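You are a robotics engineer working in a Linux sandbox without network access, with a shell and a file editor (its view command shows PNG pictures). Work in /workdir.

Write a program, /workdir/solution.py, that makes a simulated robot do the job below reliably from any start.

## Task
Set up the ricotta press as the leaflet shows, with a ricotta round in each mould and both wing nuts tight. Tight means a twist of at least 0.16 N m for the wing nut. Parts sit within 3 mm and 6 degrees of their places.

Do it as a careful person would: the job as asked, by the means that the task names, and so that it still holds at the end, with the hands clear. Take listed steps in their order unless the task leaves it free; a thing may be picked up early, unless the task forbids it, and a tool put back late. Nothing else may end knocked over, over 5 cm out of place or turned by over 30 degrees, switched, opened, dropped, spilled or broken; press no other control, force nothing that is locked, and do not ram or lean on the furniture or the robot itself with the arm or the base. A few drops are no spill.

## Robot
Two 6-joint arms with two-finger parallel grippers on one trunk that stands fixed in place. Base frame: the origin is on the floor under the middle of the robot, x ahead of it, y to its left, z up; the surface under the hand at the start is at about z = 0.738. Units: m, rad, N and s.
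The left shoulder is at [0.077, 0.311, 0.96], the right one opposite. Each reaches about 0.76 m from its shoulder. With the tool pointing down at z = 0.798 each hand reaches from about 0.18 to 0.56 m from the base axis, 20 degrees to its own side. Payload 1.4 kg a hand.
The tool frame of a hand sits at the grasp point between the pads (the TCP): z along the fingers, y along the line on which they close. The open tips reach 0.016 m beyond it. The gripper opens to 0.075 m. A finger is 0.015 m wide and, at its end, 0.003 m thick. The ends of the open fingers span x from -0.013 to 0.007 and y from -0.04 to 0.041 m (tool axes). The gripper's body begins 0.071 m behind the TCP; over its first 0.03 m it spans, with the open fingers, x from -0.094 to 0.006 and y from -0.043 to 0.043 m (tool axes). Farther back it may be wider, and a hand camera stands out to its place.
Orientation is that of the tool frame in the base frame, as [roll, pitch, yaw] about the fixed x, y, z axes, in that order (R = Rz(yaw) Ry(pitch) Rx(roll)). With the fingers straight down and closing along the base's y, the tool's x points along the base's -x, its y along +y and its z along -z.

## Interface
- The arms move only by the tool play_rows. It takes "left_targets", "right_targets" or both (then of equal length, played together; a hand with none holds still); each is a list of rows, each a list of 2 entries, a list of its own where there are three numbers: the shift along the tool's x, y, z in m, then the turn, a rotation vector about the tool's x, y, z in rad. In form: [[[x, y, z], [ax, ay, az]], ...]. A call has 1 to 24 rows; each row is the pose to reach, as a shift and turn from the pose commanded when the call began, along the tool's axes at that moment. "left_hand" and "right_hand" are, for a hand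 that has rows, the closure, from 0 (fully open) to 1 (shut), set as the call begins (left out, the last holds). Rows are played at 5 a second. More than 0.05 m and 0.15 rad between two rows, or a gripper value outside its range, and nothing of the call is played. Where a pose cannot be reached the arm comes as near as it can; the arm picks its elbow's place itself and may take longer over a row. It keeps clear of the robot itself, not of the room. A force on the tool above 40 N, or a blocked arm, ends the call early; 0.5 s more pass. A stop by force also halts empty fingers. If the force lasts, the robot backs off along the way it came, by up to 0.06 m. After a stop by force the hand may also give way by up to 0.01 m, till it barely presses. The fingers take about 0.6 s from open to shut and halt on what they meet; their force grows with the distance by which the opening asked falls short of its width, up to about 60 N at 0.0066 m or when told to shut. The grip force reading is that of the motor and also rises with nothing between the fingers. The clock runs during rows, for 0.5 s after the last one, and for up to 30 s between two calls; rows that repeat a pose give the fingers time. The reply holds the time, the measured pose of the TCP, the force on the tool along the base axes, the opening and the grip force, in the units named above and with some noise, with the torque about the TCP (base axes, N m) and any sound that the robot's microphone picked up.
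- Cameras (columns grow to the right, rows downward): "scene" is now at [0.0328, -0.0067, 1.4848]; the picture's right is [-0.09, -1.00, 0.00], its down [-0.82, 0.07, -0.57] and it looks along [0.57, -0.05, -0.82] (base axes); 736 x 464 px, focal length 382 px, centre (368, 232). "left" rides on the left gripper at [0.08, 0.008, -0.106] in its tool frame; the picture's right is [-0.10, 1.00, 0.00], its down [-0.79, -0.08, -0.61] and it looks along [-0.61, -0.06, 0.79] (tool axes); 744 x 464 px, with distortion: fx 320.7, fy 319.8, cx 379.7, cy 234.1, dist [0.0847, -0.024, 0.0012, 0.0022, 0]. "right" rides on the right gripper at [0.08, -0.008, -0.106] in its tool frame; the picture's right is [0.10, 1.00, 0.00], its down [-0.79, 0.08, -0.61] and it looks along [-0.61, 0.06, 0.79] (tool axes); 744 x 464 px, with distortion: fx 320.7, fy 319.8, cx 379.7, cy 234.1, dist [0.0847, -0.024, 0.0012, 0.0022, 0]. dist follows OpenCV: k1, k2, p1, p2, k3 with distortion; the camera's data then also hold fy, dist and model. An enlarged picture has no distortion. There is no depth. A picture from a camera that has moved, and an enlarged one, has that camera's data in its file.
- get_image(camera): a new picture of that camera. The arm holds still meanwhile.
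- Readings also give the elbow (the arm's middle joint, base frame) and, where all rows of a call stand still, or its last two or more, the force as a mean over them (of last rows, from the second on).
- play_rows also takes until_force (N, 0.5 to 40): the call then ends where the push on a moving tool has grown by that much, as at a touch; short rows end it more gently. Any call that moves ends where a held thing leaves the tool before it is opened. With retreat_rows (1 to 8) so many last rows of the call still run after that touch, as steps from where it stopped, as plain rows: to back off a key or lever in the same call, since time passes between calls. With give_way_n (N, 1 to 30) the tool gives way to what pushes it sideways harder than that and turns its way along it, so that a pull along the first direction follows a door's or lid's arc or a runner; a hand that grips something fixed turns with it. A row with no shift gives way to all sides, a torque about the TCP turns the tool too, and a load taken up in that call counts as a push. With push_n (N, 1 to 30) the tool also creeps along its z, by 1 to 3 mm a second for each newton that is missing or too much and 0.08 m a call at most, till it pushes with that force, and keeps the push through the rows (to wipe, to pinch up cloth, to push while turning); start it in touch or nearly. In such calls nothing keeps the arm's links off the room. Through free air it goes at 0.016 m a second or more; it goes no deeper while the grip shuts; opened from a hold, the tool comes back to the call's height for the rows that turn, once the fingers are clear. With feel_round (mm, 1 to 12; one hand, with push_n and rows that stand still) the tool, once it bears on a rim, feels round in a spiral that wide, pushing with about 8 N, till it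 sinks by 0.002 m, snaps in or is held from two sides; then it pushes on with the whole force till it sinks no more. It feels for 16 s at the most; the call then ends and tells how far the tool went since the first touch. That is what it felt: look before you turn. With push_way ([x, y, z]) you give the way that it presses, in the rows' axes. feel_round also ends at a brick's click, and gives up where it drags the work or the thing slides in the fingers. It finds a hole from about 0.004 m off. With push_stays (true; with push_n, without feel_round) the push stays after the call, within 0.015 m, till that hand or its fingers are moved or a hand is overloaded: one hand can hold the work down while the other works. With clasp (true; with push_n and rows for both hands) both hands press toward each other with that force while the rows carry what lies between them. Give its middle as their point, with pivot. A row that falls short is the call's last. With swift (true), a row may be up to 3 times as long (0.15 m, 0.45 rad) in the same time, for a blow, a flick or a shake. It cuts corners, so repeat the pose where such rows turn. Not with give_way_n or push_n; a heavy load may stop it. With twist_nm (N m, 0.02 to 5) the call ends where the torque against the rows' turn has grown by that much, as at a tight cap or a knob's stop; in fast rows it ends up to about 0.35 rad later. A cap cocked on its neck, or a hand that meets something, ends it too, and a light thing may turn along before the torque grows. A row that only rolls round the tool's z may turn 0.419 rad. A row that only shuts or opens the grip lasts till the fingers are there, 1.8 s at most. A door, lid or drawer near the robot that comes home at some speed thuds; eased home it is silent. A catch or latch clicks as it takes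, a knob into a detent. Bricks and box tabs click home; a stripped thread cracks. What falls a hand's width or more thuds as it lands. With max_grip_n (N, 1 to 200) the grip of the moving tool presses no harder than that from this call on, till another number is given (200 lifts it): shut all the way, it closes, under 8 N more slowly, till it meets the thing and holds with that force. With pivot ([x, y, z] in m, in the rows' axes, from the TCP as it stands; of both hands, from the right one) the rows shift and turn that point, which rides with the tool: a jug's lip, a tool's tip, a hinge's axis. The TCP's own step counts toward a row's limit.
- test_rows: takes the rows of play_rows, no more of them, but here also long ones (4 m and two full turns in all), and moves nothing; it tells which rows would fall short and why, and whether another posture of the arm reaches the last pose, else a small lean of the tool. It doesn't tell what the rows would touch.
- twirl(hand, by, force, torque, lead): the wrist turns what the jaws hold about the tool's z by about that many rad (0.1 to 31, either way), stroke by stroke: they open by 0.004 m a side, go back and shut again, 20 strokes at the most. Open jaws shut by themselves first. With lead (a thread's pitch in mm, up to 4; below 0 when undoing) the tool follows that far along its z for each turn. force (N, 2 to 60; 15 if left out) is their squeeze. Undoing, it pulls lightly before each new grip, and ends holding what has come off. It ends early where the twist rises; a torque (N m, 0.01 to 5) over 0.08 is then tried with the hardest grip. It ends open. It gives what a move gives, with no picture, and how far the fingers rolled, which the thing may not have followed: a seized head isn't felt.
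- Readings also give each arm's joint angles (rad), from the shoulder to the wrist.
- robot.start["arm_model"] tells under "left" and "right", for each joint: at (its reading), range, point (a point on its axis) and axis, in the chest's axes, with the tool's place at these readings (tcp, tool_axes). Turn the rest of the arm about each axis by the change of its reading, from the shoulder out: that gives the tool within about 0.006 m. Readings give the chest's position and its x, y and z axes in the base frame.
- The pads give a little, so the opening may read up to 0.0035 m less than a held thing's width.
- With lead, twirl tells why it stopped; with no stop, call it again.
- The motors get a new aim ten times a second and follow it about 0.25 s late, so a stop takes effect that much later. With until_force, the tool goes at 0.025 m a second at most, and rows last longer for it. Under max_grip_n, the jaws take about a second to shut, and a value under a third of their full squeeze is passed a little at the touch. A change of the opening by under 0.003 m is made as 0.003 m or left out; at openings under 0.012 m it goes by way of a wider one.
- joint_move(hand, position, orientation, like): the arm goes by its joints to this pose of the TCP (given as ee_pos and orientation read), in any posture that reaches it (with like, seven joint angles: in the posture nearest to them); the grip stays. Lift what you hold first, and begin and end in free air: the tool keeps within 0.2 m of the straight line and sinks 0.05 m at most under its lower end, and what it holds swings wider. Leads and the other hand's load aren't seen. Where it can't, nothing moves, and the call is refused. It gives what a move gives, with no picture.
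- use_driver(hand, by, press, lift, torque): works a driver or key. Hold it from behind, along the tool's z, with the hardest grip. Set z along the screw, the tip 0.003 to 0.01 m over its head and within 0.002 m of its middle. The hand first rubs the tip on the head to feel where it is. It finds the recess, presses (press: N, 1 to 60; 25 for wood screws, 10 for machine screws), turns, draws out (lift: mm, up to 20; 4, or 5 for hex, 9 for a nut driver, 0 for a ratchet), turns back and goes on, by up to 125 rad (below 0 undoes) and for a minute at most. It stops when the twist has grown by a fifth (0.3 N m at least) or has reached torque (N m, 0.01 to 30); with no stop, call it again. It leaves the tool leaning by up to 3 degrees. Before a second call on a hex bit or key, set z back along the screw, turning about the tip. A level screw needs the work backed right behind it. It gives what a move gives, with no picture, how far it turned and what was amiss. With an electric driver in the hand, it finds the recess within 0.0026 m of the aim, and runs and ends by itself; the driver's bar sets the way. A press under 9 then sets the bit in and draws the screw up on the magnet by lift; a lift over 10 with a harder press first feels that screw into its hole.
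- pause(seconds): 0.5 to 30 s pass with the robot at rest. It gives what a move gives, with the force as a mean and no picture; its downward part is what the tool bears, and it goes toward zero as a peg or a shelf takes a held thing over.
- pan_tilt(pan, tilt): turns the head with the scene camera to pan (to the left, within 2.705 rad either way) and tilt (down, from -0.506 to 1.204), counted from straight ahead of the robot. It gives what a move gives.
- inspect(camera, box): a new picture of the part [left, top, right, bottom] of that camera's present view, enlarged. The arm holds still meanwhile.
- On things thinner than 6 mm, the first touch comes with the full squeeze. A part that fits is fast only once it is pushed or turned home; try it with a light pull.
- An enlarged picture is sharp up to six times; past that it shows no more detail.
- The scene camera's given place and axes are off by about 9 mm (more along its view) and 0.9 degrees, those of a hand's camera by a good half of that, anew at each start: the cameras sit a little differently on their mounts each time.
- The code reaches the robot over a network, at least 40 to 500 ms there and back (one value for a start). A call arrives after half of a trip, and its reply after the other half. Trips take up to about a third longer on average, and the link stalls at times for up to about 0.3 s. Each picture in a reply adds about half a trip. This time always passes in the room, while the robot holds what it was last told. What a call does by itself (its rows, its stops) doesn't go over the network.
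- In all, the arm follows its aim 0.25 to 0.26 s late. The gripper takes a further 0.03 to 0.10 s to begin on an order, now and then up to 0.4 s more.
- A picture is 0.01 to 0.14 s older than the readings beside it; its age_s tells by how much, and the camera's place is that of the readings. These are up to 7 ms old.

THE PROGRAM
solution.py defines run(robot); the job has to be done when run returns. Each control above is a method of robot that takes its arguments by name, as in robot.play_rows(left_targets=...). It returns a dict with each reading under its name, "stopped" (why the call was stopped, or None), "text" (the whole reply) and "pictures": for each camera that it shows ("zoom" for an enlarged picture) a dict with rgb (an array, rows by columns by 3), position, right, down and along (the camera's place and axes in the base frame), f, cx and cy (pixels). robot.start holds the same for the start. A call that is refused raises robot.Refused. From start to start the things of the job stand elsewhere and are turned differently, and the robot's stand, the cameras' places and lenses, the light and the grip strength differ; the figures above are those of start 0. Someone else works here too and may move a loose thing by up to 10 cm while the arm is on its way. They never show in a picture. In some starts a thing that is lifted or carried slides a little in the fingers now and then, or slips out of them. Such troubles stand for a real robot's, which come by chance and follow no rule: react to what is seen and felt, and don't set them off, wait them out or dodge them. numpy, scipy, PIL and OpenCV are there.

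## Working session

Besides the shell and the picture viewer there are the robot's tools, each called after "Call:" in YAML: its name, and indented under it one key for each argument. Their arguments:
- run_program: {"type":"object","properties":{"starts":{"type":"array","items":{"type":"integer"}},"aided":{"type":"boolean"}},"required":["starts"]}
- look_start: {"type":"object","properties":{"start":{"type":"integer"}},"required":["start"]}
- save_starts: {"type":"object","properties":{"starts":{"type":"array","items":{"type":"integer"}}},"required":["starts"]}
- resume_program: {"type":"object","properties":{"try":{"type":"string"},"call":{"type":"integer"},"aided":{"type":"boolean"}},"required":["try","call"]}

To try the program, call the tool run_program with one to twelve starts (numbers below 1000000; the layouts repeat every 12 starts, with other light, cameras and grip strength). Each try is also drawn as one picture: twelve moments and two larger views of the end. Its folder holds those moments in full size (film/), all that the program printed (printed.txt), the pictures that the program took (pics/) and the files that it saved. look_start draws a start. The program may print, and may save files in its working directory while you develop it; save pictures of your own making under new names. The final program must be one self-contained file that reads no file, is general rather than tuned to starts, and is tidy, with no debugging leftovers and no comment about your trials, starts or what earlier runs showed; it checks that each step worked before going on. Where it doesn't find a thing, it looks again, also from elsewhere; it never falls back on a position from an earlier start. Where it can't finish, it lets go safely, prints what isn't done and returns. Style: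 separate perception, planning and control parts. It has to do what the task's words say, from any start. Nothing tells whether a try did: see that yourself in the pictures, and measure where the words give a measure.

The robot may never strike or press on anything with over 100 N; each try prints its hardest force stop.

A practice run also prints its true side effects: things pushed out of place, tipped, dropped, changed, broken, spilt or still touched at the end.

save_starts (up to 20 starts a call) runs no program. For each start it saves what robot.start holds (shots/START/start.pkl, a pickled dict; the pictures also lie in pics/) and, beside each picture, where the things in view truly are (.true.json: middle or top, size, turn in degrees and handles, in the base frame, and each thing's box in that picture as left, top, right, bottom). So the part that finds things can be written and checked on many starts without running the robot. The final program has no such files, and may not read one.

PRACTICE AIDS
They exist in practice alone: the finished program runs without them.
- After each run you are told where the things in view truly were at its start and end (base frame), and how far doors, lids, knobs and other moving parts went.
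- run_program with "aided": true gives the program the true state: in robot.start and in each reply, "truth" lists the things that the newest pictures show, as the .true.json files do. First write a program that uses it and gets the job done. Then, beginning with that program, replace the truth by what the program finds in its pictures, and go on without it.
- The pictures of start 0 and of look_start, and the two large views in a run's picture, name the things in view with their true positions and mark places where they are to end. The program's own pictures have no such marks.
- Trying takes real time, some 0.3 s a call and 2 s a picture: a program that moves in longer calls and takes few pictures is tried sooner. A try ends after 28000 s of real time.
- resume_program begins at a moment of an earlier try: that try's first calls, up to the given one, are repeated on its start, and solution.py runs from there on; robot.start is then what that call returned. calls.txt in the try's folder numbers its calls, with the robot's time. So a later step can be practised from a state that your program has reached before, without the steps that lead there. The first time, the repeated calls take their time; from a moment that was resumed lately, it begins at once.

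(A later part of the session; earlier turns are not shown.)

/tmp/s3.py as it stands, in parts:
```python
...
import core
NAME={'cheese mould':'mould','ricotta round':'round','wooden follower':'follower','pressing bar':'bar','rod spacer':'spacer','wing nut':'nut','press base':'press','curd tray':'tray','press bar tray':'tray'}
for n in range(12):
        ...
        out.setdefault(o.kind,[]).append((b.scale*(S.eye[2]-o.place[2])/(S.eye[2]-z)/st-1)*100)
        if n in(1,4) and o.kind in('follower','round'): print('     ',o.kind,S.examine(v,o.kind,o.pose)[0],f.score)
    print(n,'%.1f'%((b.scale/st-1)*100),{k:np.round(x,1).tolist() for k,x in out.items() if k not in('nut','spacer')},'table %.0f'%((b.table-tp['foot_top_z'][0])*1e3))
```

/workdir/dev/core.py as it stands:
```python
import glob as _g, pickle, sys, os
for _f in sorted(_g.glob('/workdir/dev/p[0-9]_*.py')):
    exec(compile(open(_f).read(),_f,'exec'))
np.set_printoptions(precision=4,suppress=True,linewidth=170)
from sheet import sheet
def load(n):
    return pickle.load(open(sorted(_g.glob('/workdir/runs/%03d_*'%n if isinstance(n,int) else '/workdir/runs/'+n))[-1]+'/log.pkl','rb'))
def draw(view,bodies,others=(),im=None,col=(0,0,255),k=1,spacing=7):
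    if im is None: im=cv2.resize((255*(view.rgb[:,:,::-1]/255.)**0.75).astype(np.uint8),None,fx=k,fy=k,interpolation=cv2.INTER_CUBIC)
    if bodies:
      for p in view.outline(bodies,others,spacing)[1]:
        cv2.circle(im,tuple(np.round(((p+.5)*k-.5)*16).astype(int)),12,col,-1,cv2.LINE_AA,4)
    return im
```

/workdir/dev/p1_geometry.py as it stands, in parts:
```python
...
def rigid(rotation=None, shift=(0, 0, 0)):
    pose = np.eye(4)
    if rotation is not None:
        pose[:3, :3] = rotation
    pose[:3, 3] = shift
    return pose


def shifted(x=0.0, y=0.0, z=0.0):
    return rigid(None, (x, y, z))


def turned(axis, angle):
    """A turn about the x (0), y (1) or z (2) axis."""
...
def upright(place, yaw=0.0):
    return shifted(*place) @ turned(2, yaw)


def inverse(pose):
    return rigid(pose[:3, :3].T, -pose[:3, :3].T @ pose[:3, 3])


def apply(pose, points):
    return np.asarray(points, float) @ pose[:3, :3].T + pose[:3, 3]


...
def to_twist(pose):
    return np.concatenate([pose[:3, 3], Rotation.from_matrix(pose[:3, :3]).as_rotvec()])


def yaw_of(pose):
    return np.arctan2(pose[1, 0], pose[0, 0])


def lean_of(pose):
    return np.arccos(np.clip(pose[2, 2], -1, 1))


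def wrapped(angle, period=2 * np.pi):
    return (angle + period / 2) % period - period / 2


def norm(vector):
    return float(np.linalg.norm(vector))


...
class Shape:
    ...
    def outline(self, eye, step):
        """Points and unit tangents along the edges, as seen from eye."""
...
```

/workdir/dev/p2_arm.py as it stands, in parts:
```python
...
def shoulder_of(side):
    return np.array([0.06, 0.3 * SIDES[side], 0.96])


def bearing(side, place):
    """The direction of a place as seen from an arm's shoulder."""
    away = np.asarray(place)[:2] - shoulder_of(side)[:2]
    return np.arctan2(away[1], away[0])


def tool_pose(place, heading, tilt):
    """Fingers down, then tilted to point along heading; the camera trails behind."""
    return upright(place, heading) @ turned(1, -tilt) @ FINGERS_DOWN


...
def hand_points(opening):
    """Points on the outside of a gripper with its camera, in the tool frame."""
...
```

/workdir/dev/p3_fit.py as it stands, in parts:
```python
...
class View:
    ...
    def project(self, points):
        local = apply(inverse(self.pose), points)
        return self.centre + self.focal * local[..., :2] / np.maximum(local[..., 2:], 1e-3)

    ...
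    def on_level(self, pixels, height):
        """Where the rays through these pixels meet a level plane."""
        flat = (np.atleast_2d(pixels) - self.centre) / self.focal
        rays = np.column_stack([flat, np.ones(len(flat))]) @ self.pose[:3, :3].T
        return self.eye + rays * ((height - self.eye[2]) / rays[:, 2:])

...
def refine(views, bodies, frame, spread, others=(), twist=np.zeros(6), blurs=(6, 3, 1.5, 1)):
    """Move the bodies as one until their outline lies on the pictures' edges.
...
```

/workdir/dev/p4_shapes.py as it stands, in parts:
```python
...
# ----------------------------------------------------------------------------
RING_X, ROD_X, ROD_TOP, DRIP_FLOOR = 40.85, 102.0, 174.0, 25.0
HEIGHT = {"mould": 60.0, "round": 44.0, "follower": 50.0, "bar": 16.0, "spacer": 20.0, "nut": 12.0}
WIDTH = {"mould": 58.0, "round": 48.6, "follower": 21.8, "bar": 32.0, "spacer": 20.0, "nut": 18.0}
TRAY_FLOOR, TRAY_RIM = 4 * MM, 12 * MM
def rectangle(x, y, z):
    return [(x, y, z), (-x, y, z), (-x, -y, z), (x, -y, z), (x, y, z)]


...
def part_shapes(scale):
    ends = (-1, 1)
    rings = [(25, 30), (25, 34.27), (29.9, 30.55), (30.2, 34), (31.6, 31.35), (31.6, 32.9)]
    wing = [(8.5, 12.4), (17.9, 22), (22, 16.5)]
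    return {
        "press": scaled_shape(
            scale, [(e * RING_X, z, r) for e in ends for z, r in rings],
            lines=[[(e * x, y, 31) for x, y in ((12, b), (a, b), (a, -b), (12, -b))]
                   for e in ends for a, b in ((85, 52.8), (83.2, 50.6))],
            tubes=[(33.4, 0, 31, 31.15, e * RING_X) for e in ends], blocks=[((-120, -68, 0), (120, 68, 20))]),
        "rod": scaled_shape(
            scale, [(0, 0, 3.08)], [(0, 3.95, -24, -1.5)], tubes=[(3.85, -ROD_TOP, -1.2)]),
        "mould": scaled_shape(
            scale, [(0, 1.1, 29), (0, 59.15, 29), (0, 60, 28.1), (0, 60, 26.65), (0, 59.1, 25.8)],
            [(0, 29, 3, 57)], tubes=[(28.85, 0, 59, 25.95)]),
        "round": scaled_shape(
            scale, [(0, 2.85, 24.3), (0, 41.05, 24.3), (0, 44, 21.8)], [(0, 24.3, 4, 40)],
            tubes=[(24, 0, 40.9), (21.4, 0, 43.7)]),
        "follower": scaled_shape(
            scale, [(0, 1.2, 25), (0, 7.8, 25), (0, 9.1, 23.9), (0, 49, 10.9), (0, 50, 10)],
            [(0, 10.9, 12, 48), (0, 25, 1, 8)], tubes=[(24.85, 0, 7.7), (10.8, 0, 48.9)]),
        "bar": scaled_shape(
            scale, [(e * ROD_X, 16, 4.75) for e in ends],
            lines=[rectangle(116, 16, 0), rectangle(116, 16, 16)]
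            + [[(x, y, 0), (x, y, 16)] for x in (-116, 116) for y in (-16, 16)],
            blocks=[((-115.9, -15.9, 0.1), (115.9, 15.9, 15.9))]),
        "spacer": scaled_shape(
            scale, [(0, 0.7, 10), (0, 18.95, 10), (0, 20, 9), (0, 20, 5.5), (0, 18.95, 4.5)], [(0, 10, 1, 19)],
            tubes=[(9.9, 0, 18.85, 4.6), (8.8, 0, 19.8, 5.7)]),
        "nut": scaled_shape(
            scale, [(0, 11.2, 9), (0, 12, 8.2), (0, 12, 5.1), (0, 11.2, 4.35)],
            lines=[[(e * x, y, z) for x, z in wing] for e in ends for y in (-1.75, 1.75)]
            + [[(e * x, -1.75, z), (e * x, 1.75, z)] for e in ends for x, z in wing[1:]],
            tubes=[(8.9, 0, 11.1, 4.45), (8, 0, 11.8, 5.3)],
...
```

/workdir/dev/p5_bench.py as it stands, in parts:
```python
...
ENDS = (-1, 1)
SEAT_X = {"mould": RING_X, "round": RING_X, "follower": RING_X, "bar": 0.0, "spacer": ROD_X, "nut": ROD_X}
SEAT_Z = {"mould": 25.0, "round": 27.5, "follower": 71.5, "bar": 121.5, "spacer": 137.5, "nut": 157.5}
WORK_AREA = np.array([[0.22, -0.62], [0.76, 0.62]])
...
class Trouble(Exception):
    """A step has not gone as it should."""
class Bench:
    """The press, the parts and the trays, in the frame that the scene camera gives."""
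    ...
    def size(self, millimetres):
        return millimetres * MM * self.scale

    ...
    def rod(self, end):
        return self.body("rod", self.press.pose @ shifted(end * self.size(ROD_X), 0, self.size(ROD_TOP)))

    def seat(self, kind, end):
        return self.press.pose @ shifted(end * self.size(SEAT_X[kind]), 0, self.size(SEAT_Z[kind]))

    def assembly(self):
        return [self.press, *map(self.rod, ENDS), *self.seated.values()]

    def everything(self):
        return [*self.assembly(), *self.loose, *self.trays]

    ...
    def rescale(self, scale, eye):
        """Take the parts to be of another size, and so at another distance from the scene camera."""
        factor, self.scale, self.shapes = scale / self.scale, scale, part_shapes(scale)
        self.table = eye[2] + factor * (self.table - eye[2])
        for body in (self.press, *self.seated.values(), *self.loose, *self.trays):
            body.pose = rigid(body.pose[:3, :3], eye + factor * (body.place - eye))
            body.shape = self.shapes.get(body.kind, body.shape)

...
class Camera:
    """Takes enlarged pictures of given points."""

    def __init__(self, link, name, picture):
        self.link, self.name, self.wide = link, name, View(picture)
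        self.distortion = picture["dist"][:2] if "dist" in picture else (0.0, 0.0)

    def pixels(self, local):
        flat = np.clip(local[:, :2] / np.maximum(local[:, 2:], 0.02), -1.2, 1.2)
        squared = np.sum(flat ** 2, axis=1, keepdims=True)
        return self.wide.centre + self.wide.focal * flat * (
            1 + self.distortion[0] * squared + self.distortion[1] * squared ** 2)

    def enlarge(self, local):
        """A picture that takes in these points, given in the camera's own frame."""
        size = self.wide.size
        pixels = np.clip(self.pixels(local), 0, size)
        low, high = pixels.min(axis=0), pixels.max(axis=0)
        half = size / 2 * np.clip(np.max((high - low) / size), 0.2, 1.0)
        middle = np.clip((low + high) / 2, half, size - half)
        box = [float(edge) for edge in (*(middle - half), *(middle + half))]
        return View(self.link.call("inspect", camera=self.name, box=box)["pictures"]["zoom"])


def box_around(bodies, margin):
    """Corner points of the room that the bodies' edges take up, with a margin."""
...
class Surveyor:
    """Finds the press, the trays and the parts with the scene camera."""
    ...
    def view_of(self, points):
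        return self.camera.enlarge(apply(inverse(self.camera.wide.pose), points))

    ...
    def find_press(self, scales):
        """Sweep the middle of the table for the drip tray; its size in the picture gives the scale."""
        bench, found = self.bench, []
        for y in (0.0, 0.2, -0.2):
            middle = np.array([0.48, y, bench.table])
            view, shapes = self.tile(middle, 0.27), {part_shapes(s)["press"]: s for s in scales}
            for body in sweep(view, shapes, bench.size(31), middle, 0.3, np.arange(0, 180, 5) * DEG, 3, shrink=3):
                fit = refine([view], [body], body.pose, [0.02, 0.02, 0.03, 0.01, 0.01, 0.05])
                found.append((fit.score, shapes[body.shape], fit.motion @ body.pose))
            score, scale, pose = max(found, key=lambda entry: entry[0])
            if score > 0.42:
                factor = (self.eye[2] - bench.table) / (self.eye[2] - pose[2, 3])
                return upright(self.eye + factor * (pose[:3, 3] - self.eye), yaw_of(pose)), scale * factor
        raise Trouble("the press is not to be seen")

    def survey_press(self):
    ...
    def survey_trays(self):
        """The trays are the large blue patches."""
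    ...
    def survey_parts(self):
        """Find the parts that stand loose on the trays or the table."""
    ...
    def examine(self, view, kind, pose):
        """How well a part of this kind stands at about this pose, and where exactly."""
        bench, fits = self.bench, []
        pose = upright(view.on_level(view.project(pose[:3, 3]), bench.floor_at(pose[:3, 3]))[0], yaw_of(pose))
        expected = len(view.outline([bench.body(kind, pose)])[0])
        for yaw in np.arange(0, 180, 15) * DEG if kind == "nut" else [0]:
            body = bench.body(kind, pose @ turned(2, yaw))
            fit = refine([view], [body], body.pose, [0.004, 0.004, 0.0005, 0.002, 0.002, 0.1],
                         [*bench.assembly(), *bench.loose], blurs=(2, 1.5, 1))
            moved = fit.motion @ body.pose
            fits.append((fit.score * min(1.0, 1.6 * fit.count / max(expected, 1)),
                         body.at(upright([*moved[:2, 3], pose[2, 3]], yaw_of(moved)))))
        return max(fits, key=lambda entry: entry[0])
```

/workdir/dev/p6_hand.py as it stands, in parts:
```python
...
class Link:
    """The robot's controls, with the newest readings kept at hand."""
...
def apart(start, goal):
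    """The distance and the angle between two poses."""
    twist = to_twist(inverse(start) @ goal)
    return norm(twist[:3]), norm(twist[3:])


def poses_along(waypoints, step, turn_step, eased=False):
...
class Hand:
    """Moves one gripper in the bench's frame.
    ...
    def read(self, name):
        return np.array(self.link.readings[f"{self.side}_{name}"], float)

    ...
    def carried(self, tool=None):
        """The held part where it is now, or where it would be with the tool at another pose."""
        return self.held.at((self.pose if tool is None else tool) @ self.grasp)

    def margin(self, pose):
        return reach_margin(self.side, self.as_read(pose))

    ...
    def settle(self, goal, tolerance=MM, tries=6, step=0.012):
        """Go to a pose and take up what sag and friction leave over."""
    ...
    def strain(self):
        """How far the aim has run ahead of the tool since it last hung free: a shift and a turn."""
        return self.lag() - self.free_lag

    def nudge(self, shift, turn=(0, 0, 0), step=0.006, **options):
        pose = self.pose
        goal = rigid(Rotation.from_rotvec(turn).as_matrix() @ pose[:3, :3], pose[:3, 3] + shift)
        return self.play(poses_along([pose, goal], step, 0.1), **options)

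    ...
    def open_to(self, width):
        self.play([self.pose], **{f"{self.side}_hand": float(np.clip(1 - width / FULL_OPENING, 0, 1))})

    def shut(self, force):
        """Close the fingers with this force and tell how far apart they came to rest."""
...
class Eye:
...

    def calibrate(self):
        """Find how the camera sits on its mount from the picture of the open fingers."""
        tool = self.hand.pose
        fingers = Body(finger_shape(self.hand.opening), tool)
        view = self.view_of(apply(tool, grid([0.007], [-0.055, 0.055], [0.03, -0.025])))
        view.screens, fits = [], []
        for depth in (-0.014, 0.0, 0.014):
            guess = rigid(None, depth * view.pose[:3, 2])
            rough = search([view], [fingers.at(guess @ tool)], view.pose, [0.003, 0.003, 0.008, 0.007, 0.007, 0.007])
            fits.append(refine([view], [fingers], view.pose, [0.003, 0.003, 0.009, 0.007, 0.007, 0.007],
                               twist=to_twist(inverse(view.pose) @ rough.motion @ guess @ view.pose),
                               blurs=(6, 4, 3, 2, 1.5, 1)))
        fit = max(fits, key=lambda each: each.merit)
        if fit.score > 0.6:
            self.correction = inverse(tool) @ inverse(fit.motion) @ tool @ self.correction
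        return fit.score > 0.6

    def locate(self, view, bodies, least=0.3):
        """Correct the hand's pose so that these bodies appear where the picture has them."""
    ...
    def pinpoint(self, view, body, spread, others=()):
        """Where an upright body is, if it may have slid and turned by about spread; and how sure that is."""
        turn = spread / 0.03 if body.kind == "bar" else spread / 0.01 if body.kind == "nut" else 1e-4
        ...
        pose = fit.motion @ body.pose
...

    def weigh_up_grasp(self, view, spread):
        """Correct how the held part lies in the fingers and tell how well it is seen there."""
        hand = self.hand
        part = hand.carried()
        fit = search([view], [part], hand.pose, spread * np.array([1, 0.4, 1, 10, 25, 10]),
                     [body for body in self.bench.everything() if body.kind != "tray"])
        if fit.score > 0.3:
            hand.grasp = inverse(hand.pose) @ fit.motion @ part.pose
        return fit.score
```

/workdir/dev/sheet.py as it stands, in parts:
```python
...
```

View /tmp/a.png

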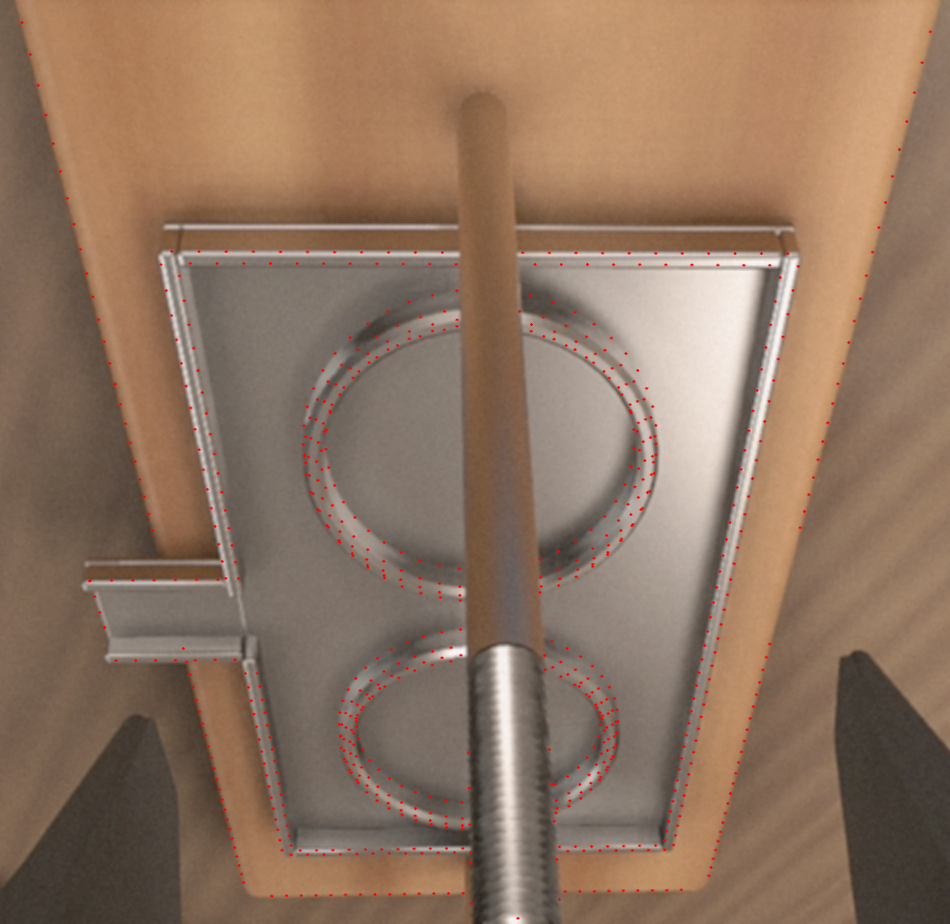

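```bash
cd /workdir/dev && python - <<'EOF'
s=open('p4_shapes.py').read()
s=s.replace("40.85, 102.0, 174.0, 25.0","40.0, 100.0, 174.6, 29.0")
s=s.replace("[(25, 30), (25, 34.27), (29.9, 30.55), (30.2, 34), (31.6, 31.35), (31.6, 32.9)]","[(29, 29.4), (29, 33.6), (33.8, 30), (33.8, 33.1), (35.5, 30.8), (35.5, 32.2)]")
s=s.replace("(e * x, y, 31)","(e * x, y, 34.85)").replace("((85, 52.8), (83.2, 50.6))","((83.4, 51.9), (81.5, 49.3))")
s=s.replace("tubes=[(33.4, 0, 31, 31.15, e * RING_X) for e in ends], blocks=[((-120, -68, 0), (120, 68, 20))]","tubes=[(32.5, 0, 34.9, 30.6, e * RING_X) for e in ends], blocks=[((-120, -68, 0), (120, 68, 27))]")
s=s.replace("[(0, 0, 3.08)], [(0, 3.95, -24, -1.5)], tubes=[(3.85,","[(0, 0, 3.12)], [(0, 3.9, -24, -1.5)], tubes=[(3.8,")
s=s.replace('''[(0, 1.2, 25), (0, 7.8, 25), (0, 9.1, 23.9), (0, 49, 10.9), (0, 50, 10)],
            [(0, 10.9, 12, 48), (0, 25, 1, 8)], tubes=[(24.85, 0, 7.7), (10.8, 0, 48.9)]''','''[(0, 1.0, 25.2), (0, 7.7, 25.2), (0, 9, 24.1), (0, 49, 11), (0, 50, 10.05)],
            [(0, 11, 12, 48), (0, 25.2, 1, 8)], tubes=[(25.05, 0, 7.6), (10.9, 0, 48.9)]''')
s=s.replace('"follower": 21.8','"follower": 22.0').replace("rectangle(116, 16, 0), rectangle(116, 16, 16)","rectangle(116, 15.9, 0.2), rectangle(116, 15.9, 16)").replace("for y in (-16, 16)]","for y in (-15.9, 15.9)]").replace("((-115.9, -15.9, 0.1), (115.9, 15.9, 15.9))","((-115.9, -15.8, 0.3), (115.9, 15.8, 15.9))")
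open('p4_shapes.py','w').write(s)
s=open('p5_bench.py').read()
s=s.replace('{"mould": 25.0, "round": 27.5, "follower": 71.5, "bar": 121.5, "spacer": 137.5, "nut": 157.5}','{"mould": 29.0, "round": 31.5, "follower": 75.5, "bar": 125.5, "spacer": 141.5, "nut": 161.5}')
s=s.replace("bench.size(31)","bench.size(34.5)")
s=s.replace("""            fit = refine([view], [body], body.pose, [0.004, 0.004, 0.0005, 0.002, 0.002, 0.1],
                         [*bench.assembly(), *bench.loose], blurs=(2, 1.5, 1))""","""            fit = refine([view], [body], body.pose, [0.004, 0.004, 0.004, 0.01, 0.01, 0.1],
                         [*bench.assembly(), *bench.loose], blurs=(2, 1.5, 1.2))""")
s=s.replace("""            fits.append((fit.score * min(1.0, 1.6 * fit.count / max(expected, 1)),
                         body.at(upright([*moved[:2, 3], pose[2, 3]], yaw_of(moved)))))""","""            place = view.on_level(view.project(moved[:3, 3]), pose[2, 3])[0]
            fits.append((fit.merit * min(1.0, 1.6 * fit.count / max(expected, 1)),
                         body.at(upright(place, yaw_of(moved)))))""")
open('p5_bench.py','w').write(s)
s=open('/tmp/s3.py').read().replace("        if n in(1,4) and o.kind in('follower','round'): print('     ',o.kind,S.examine(v,o.kind,o.pose)[0],f.score)\n","        if o.kind!='press': sc.append(S.examine(v,o.kind,o.pose)[0])\n").replace("    out={}","    out={};sc=[]").replace("{k:np.round(x,1).tolist() for k,x in out.items() if k not in('nut','spacer')}","{k[:2]:round(float(np.mean(x)),1) for k,x in out.items() if k not in('nut','spacer')},np.round(sc,2)")
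open('/tmp/s3.py','w').write(s)
EOF
python /tmp/s3.py
cat > p7_plan.py <<'EOF'

# ----------------------------------------------------------------------------
# Planning: grasps and ways that are within reach and clear of everything
# ----------------------------------------------------------------------------
PAD = np.array([0.0, 0.0, 0.010])
GRIP_DEPTH = {"mould": 22, "round": 8, "follower": 14, "bar": 9, "spacer": 9, "nut": 9}
JAW_ROOM = {"mould": 0.02, "round": 0.02, "follower": 0.024, "bar": 0.015, "spacer": 0.018, "nut": 0.014}
MOUTH_Z = {"mould": 35.5, "round": 89.0, "follower": 89.0, "bar": ROD_TOP, "spacer": ROD_TOP, "nut": ROD_TOP}
BAR_GRIP_X = 50.0
LOOK_DISTANCE = 0.075
LEAST_MARGIN = 0.07


def pad_pose(place, heading, tilt):
    """The tool's pose with the middle of its pads at place."""
    return tool_pose(place, heading, tilt) @ shifted(*-PAD)


def raised(pose, height):
    return shifted(z=height) @ pose


def backed_off(tool, distance):
    """The tool drawn back on a line between its own axis and the vertical."""
    way = UP - 1.5 * tool[:3, 2]
    return rigid(None, way * distance / norm(way)) @ tool


def park_pose(side):
    return tool_pose([0.19, 0.46 * SIDES[side], 1.0], -25 * DEG * SIDES[side], 10 * DEG)


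class Grasp:
    """A way to take a part: the tool's heading and tilt, and the heading for putting it down."""

    def __init__(self, heading, tilt, onward, worth):
        self.heading, self.tilt, self.onward, self.worth = heading, tilt, onward, worth


class Planner:
    def __init__(self, bench):
        self.bench = bench

    def jaw_gap(self, kind):
        return min(FULL_OPENING, self.bench.size(WIDTH[kind]) + JAW_ROOM[kind])

    def grip_pose(self, kind, pose, heading, tilt):
        """The tool's pose on a part that stands at pose."""
        tip_drop = (TIP_REACH - PAD[2]) * np.cos(tilt) + 0.007 * np.sin(tilt)
        place = pose[:3, 3] + UP * max(self.bench.size(HEIGHT[kind]) - GRIP_DEPTH[kind] * MM, tip_drop + 2 * MM)
        if kind in ("bar", "nut"):
            heading += wrapped(yaw_of(pose) - heading, np.pi)
        if kind == "bar":
            place = place - self.bench.size(BAR_GRIP_X) * np.array([np.cos(heading), np.sin(heading), 0])
        return pad_pose(place, heading, tilt)

    def clearance(self, tools, points, ignored=(), floor=True):
        """For each tool pose, the least distance from these points of the hand to anything else."""
        tools = np.asarray(tools)
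        points = (points @ tools[:, :3, :3].transpose(0, 2, 1) + tools[:, None, :3, 3]).reshape(-1, 3)
        gaps = points[:, 2] - self.bench.table + (0 if floor else 0.02)
        for body in self.bench.everything():
            if not any(body is other for other in ignored):
                top = body.place[2] + (0.03 if body.kind in ("rod", "tray") else 0.08)
                near = (points[:, 2] < top + 0.03) & (np.abs(points[:, :2] - body.place[:2]).max(axis=1) < (
                    0.22 if body.kind in ("press", "bar", "tray") else 0.09))
                if near.any():
                    extra = 0.008 if body.kind == "tray" and not floor else 0
                    gaps[near] = np.minimum(gaps[near], body.distance(points[near]) + extra)
        return gaps.reshape(len(tools), -1).min(axis=1)

    def comfort(self, hand, tools, opening, ignored):
        """From 0 (just feasible) to 1: how much room and reach the hand has at these poses."""
        reach = min((hand.margin(tool) - LEAST_MARGIN) / 0.2 for tool in tools)
        if reach < 0:
            return reach - 1
        room = (self.clearance(tools, hand_points(opening), ignored, floor=False).min() - 0.003) / 0.012
        return min(reach, room, 1.0)

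    def best_heading(self, hand, kind, pose, tilt, poses_at, opening, ignored):
        ahead = bearing(hand.side, pose[:3, 3])
        if kind == "bar" or (kind == "nut" and ignored):
            headings = ahead + wrapped(yaw_of(pose) + np.array([0, np.pi]) - ahead)
        else:
            headings = ahead + np.arange(-90, 91, 15) * DEG
        return max((self.comfort(hand, poses_at(heading), opening, ignored) - 0.1 * abs(heading - ahead), heading)
                   for heading in headings)

    def taking(self, hand, part, tilt):
        def poses_at(heading):
            tool = self.grip_pose(part.kind, part.pose, heading, tilt)
            return [tool, backed_off(tool, 0.03), backed_off(tool, LOOK_DISTANCE), raised(tool, 0.03)]
        return self.best_heading(hand, part.kind, part.pose, tilt, poses_at, self.jaw_gap(part.kind), [part])

    def putting(self, hand, kind, seat, mouth, tilt):
        def poses_at(heading):
            tool = self.grip_pose(kind, upright(seat[:3, 3], yaw_of(seat) if kind == "bar" else heading), heading, tilt)
            over = raised(tool, mouth - seat[2, 3])
            last = over if kind == "nut" else raised(tool, 0.036) if kind == "round" else tool
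            return [last, raised(over, 0.01), backed_off(raised(over, 0.012), 0.03)]
        return self.best_heading(hand, kind, seat, tilt, poses_at, self.bench.size(WIDTH[kind]) + 0.008, [])

    def grasp(self, hand, part, seat, mouth):
        """The best way for this hand to take a part to a seat whose mouth is at that height."""
        grasps = []
        for tilt in np.arange(0, 46, 5) * DEG:
            worth, heading = self.taking(hand, part, tilt)
            if worth > -0.2:
                more, onward = self.putting(hand, part.kind, seat, mouth, tilt)
                grasps.append(Grasp(heading, tilt, onward, min(worth, more) + 0.1 * max(worth, more) - 0.3 * tilt))
        return max(grasps, key=lambda grasp: grasp.worth, default=Grasp(0, 0, 0, -9))

    def route(self, hand, goal):
        """Waypoints from where the hand is to goal."""
        start, points = hand.pose, hand_points(hand.opening)
        if hand.held:
            points = np.vstack([points, apply(hand.grasp, hand.held.shape.outline(UP, 0.008)[0])])
        for room in (0.03, 0.02, 0.012):
            way = self.way_with_room(hand, start, goal, points, room + hand.doubt[0])
            if way:
                return way
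        raise Trouble(f"the {hand.side} hand finds no free way")

    def way_with_room(self, hand, start, goal, points, room):
        def free(a, b, needed):
            poses = poses_along([a, b], 0.012, 0.08)
            least = min(0.03, hand.margin(a), hand.margin(b))
            return (least > -0.1 and all(hand.margin(pose) >= least - 0.005 for pose in poses[::2])
                    and self.clearance(poses, points).min() >= needed)

        def escapes(pose):
            needed = min(room, self.clearance([pose], points)[0] - 0.002)
            inward = np.append((shoulder_of(hand.side) - pose[:3, 3])[:2], 0)
            found = []
            for back in (0, 0.04, 0.09, 0.15):
                for up in (0, 0.02, 0.05, 0.08, 0.12, 0.16, 0.2):
                    via = rigid(None, up * UP + back * inward / norm(inward)) @ pose
                    if (hand.margin(via) > 0.03 and self.clearance([via], points)[0] >= room
                            and free(pose, via, needed)):
                        found.append(via)
            return found

        def length(way):
            return sum(apart(a, b)[0] + 0.02 for a, b in zip([start, *way], way) if sum(apart(a, b)) > 0)

        arrivals = escapes(goal)
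        ways = [[a, b, goal] for a in escapes(start) for b in arrivals]
        for way in sorted(ways, key=length)[:150]:
            if free(way[0], way[1], room):
                return [pose for before, pose in zip([start, *way], way) if sum(apart(before, pose)) > 1e-6] or [goal]
        for a, b, _ in sorted(ways, key=length)[:150]:
            place = (a[:3, 3] + b[:3, 3]) / 2
            middle = upright(place, bearing(hand.side, place) - yaw_of(a @ FINGERS_DOWN)) @ rigid(a[:3, :3])
            if free(a, middle, room) and free(middle, b, room):
                return [a, middle, b, goal]
        return None
EOF
cat > p8_skills.py <<'EOF'

# ----------------------------------------------------------------------------
# Control: taking a part and putting it in its seat
# ----------------------------------------------------------------------------
GRIP_FORCE = {"mould": 14, "round": 4, "follower": 25, "bar": 45, "spacer": 25, "nut": 40}


class Worker:
    """One arm with its camera."""

    def __init__(self, link, side, bench, planner):
        self.bench, self.planner = bench, planner
        self.hand = Hand(link, side)
        self.eye = Eye(self.hand, bench, link.robot.start["pictures"][side])

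    def travel(self, goal):
        hand = self.hand
        hand.go(self.planner.route(hand, goal), 0.025 if hand.held else 0.032)
        hand.settle(goal, 4 * MM, tries=2)

    def sight(self, part):
        """Find a loose part from where the hand is, among its neighbours."""
        hand, eye, bench = self.hand, self.eye, self.bench
        others = [body for body in bench.loose if body is not part]
        if hand.doubt[0] > 3 * MM:
            group = [part] + [body for body in others if norm(body.place - part.place) < 0.14]
            view = eye.view_of(box_around([part], 0.035 + 2 * hand.doubt[0]))
            if not eye.locate(view, group, least=0.25):
                raise Trouble(f"the {part.kind} and its neighbours are not where they were")
            pose, score = eye.pinpoint(view, part, 0.005, others)
            if score < 0.35:
                raise Trouble(f"the {part.kind} is not where it was")
            part.pose = pose
        else:
            view = eye.view_of(box_around([part], 0.012))
            if not eye.locate(view, [part], least=0.33):
                raise Trouble(f"the {part.kind} is not where it was")

    def take(self, part, grasp):
        hand, bench = self.hand, self.bench

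        def tool():
            return self.planner.grip_pose(part.kind, part.pose, grasp.heading, grasp.tilt)

        hand.open_to(self.planner.jaw_gap(part.kind))
        self.travel(backed_off(tool(), LOOK_DISTANCE))
        self.sight(part)
        for distance in (0.06, GRIP_DEPTH[part.kind] * MM + 0.016):
            hand.settle(backed_off(tool(), distance), 2 * MM)
            self.sight(part)
        hand.settle(backed_off(tool(), 0.008), 1.5 * MM)
        hand.settle(tool(), 0.8 * MM)
        grasp_in_tool = inverse(hand.pose) @ part.pose
        width = hand.shut(GRIP_FORCE[part.kind])
        if abs(width / bench.size(WIDTH[part.kind]) - 1) > 0.03 + 2 * bench.scale_doubt + 0.001 / max(width, MM):
            raise Trouble(f"the fingers did not close on the {part.kind}")
        bench.loose.remove(part)
        hand.held, hand.grasp = part, grasp_in_tool
        hand.grasp[1, 3] = 0
        hand.go([raised(hand.pose, 0.03)], 0.008)
        self.check_grasp(2.5 * MM)
        return width

    def check_grasp(self, spread):
        hand = self.hand
        view = self.eye.view_of(box_around([hand.carried()], 0.008))
        if self.eye.weigh_up_grasp(view, spread) < 0.3:
            raise Trouble(f"the {hand.held.kind} is not seen in the fingers")

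    def tool_for(self, place, yaw=None):
        """The tool's pose that has the held part upright at place, turned as little as may be."""
        hand = self.hand
        now = hand.carried().pose
        axis = np.cross(now[:3, 2], UP)
        righted = Rotation.from_rotvec(axis * lean_of(now) / (norm(axis) + 1e-12)).as_matrix() @ now[:3, :3]
        part = rigid(righted, place)
        if yaw is not None:
            part = upright(place, yaw_of(part) + wrapped(yaw - yaw_of(part), np.pi))
        return part @ inverse(hand.grasp)

    def tool_over(self, place, heading):
        """Like tool_for, with the tool turned about the part's axis to a heading."""
        tool = self.tool_for(place)
        return rigid(None, place) @ turned(2, heading - yaw_of(tool @ FINGERS_DOWN)) @ rigid(None, -place) @ tool
EOF
cat > dbg.py <<'EOF'
import core,pickle,sys,os,time,traceback
from core import *
NAME={'cheese mould':'mould','ricotta round':'round','wooden follower':'follower','pressing bar':'bar','rod spacer':'spacer','wing nut':'nut','press base':'press'}
class Rec:
    def __init__(s,robot):
        s._r=robot;s.start=robot.start;s.Refused=robot.Refused;s.log=[('start',{},robot.start)];s.truth=robot.start.get('truth',[]);s.n=0
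    def __getattr__(s,n):
        if n.startswith('__'): raise AttributeError(n)
        def f(**kw):
            r=getattr(s._r,n)(**kw);s.n+=1;s.log.append((n,kw,{k:v for k,v in r.items() if k!='pictures'}))
            if 'pictures' in r and r['pictures']: s.pic=r['pictures'];s.truth=r.get('truth',[])
            if r.get('stopped'): say('   STOP',n,r['stopped'])
            if 'heard' in r['text'].lower() or 'sound' in r['text'].lower(): say('   SOUND',[l for l in r['text'].splitlines() if 'heard' in l.lower() or 'sound' in l.lower()])
            return r
        return f
    def save(s): pickle.dump(s.log,open('log.pkl','wb'))
R=[None]
def say(*a):
    with open('dbg.txt','a') as f: print('%4d'%R[0].n,*a,file=f)
def mm(x,d=1): return np.round(np.array(x)*1e3,d)
def tw(T): return np.round(to_twist(T)*[1e3,1e3,1e3,57.3,57.3,57.3],1)
def truth(kind=None): return [(NAME.get(t['name']),t['centre'],t['yaw'],t['tilt']) for t in R[0].truth if NAME.get(t['name']) and kind in(None,NAME.get(t['name']))]
def install(robot):
    R[0]=rec=Rec(robot);os.makedirs('fit',exist_ok=True)
    real=core.search;count=[0]
    def search(views,bodies,frame,spread,*a,**k):
        f=real(views,bodies,frame,spread,*a,**k);v=views[0];who=sys._getframe(1).f_code.co_name
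        if who=='calibrate': return f
        others=a[0] if a else k.get('others',())
        moved=[b.at(f.motion@b.pose) for b in bodies]
        if not hasattr(v,'im'): v.im=draw(v,[]);v.tag='%04d'%rec.n;v.row=0
        v.im=draw(v,moved,others,im=v.im,col={'locate':(0,0,255),'weigh_up_grasp':(0,255,0)}.get(who,(255,0,0)));v.row+=1
        cv2.putText(v.im,'%s %.2f'%(who,f.score),(5,20+18*v.row),0,.5,(0,255,255),1)
        cv2.imwrite('fit/%s.jpg'%v.tag,v.im)
        P=bodies[0].place
        say('   fit %-14s %-8s %d sc %.2f n %3d cost %4.1f'%(who,bodies[0].kind,len(bodies),f.score,f.count,f.cost),mm(apply(f.motion,P)-P),tw(f.motion)[3:])
        return f
    core.search=search
    return rec
def state(h,tag=''):
    say(tag,h.side,'p',mm(h.place),'ori',np.round(np.degrees(Rotation.from_matrix((h.pose@FINGERS_DOWN)[:3,:3]).as_euler('xyz')),1),'strain',mm(h.strain[:3]),np.round(h.strain[3:]*57.3,1),'F',h.read('force'),'M',h.read('moment'),'op',mm(h.opening))
EOF
cat > ../solution.py <<'EOF'
import sys; sys.path.insert(0,'/workdir/dev')
from dbg import *
def run(robot):
    robot=install(robot)
    try: main(robot)
    except Exception: say(traceback.format_exc());print(traceback.format_exc()[-600:])
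    finally: robot.save()
def main(robot):
    link=Link(robot);bench=Bench();plan=Planner(bench)
    W={s:Worker(link,s,bench,plan) for s in SIDES}
    for s,w in W.items():
        w.hand.go([park_pose(s)]);w.hand.settle(park_pose(s),5*MM);say(w.eye.calibrate(),tw(w.eye.correction))
    S=Surveyor(link,bench);S.survey_press();S.survey_trays();S.survey_parts()
    st=[t for t in robot.start['truth'] if t['name']=='press base'][0]['size'][0]/.24
    say('scale',bench.scale,st,[b.kind for b in bench.loose]);bench.rescale(st,S.eye);bench.scale_doubt=0.005
    w=W['right'];h=w.hand;eye=w.eye
    nut=max([b for b in bench.loose if b.kind=='nut'],key=lambda b:b.place[0])
    end=min(ENDS,key=lambda e:bench.rod(e).place[1]);rod=bench.rod(end)
    g=plan.grasp(h,nut,bench.seat('nut',end),rod.place[2]);say('grasp',np.degrees([g.heading,g.tilt,g.onward]),g.worth)
    g.tilt=0
    say('width',w.take(nut,g),18*st);state(h);say('grasp',tw(h.grasp))
    w.travel(w.tool_over(rod.place+UP*.04,g.onward));state(h)
    v=eye.view_of(box_around(bench.assembly(),.02));say(eye.locate(v,bench.assembly()))
    for gap in (.025,.016,.012,.012):
        say('left',mm(h.settle(w.tool_for(rod.place+UP*gap),.5*MM)));state(h)
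        v=eye.view_of(np.vstack([box_around([rod,h.carried()],.004)]));eye.weigh_up_grasp(v,MM);eye.locate(v,[rod]);say('off',mm(h.carried().place-rod.place),truth('nut'))
    for gap in (.008,.005,.003,.001):
        say('left',mm(h.settle(w.tool_for(rod.place+UP*gap),.5*MM,tries=3)),mm(h.carried().place-rod.place))
    for k in range(6):
        h.nudge(-2*MM*UP);state(h,'down');say('off',mm(h.carried().place-rod.place))
    robot.inspect(camera='right',box=[280,130,480,255]);say(truth('nut'),truth('press'))
    S.view_of(box_around([rod],.03))
    pickle.dump((robot.n,W,S),open('state.pkl','wb'))
Link.__getstate__=lambda s:{'readings':{k:v for k,v in s.readings.items() if k!='pictures'}}
EOF
```

```text
0 0.7 {'mo': 1.0, 'ro': 0.9, 'ba': 0.7, 'fo': 1.3, 'pr': 1.1} [0.81 0.8  0.8  0.77 0.86 0.73 0.71 0.77 0.74 0.6  0.52] table 3
1 -1.4 {'mo': -0.1, 'ro': 0.1, 'ba': -1.7, 'fo': 0.5, 'pr': -1.5} [0.77 0.77 0.79 0.77 0.77 0.65 0.62 0.75 0.72 0.68 0.66] table 0
2 -0.0 {'mo': 0.7, 'ro': 0.7, 'ba': 0.2, 'fo': 1.2, 'pr': 1.1} [0.75 0.74 0.73 0.74 0.86 0.67 0.66 0.81 0.78 0.6  0.58] table -5
3 0.2 {'mo': 1.6, 'ro': 1.6, 'ba': 2.0, 'fo': 1.7, 'pr': 1.6} [0.74 0.73 0.8  0.78 0.81 0.65 0.61 0.73 0.71 0.61 0.56] table -1
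4 3.7 {'mo': 5.4, 'ro': 5.7, 'ba': 3.3, 'fo': 5.8, 'pr': 4.6} [0.74 0.74 0.74 0.73 0.76 0.65 0.62 0.5  0.55 0.51 0.54] table -7
5 -0.4 {'mo': -0.7, 'ro': -0.7, 'ba': -1.1, 'fo': -0.6, 'pr': -0.5} [0.84 0.79 0.78 0.75 0.62 0.49 0.67 0.61 0.59 0.45 0.41] table 9
6 -3.7 {'mo': -2.5, 'ro': -2.4, 'ba': -2.7, 'fo': -1.6, 'pr': -2.3} [0.79 0.78 0.81 0.79 0.84 0.66 0.66 0.69 0.67 0.6  0.59] table 6
7 -3.6 {'mo': -2.7, 'ro': -2.5, 'ba': -1.9, 'fo': -1.9, 'pr': -3.3} [0.78 0.78 0.77 0.79 0.84 0.66 0.63 0.72 0.7  0.64 0.63] table 9
8 1.1 {'mo': 1.6, 'ro': 1.7, 'ba': 1.9, 'fo': 2.2, 'pr': 2.3} [0.79 0.79 0.79 0.79 0.85 0.67 0.63 0.75 0.67 0.6  0.6 ] table -6
9 -0.3 {'mo': 0.7, 'ro': 0.8, 'ba': 0.8, 'fo': 1.2, 'pr': 0.8} [0.79 0.78 0.8  0.78 0.82 0.63 0.64 0.71 0.7  0.6  0.59] table -9
10 -1.1 {'mo': -0.1, 'ro': -0.1, 'ba': -0.5, 'fo': 0.4, 'pr': -0.0} [0.79 0.79 0.76 0.75 0.84 0.66 0.61 0.79 0.75 0.56 0.46] table 9
11 -0.2 {'mo': -0.2, 'ro': 0.1, 'ba': -0.6, 'fo': 0.4, 'pr': 0.0} [0.76 0.75 0.78 0.77 0.66 0.66 0.63 0.62 0.62 0.49 0.51] table 2
```

Call:
run_program:
  starts: [3]
  aided: true

```text
start 3: the program ran to its end; ended at 111 s after 82 calls; force stops 0; side effects: rp nut is still touched; picture: runs/010_start3/film.png
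truly, at the start (base frame, m): press base middle [0.453, 0.01, 0.836], turned 71.0 degrees; cheese mould middle [0.581, 0.341, 0.778], turned -103.0 degrees; ricotta round middle [0.491, 0.362, 0.77], turned -103.0 degrees; wooden follower middle [0.401, 0.382, 0.773], turned -103.0 degrees; rod spacer middle [0.474, -0.283, 0.757], turned -102.0 degrees; cheese mould middle [0.562, 0.254, 0.778], turned -103.0 degrees; ricotta round middle [0.471, 0.274, 0.77], turned -103.0 degrees; wooden follower middle [0.381, 0.295, 0.773], turned -103.0 degrees; rod spacer middle [0.542, -0.298, 0.757], turned -102.0 degrees; pressing bar middle [0.451, -0.214, 0.755], turned -12.0 degrees; wing nut middle [0.401, -0.267, 0.758], turned -102.0 degrees; wing nut middle [0.334, -0.252, 0.758], turned -102.0 degrees; press bar tray middle [0.444, -0.247, 0.748], turned -102.0 degrees; curd tray middle [0.481, 0.318, 0.748], turned -103.0 degrees
truly, at the end (base frame, m): press base middle [0.453, 0.01, 0.836], turned 71.0 degrees; cheese mould middle [0.581, 0.341, 0.778], turned -103.0 degrees; ricotta round middle [0.491, 0.362, 0.77], turned -103.0 degrees; wooden follower middle [0.401, 0.382, 0.773], turned -103.0 degrees; rod spacer middle [0.474, -0.283, 0.757], turned -102.0 degrees; cheese mould middle [0.562, 0.254, 0.778], turned -103.0 degrees; ricotta round middle [0.471, 0.274, 0.77], turned -103.0 degrees; wooden follower middle [0.381, 0.295, 0.773], turned -103.0 degrees; rod spacer middle [0.542, -0.298, 0.757], turned -102.0 degrees; pressing bar middle [0.451, -0.214, 0.755], turned -12.0 degrees; wing nut middle [0.411, -0.089, 0.934], turned -149.0 degrees; wing nut middle [0.333, -0.252, 0.758], turned -102.0 degrees; press bar tray middle [0.443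, -0.247, 0.748], turned -102.0 degrees; leaflet middle [0.749, -0.01, 0.875], turned -95.0 degrees; curd tray middle [0.481, 0.318, 0.748], turned -103.0 degrees
```

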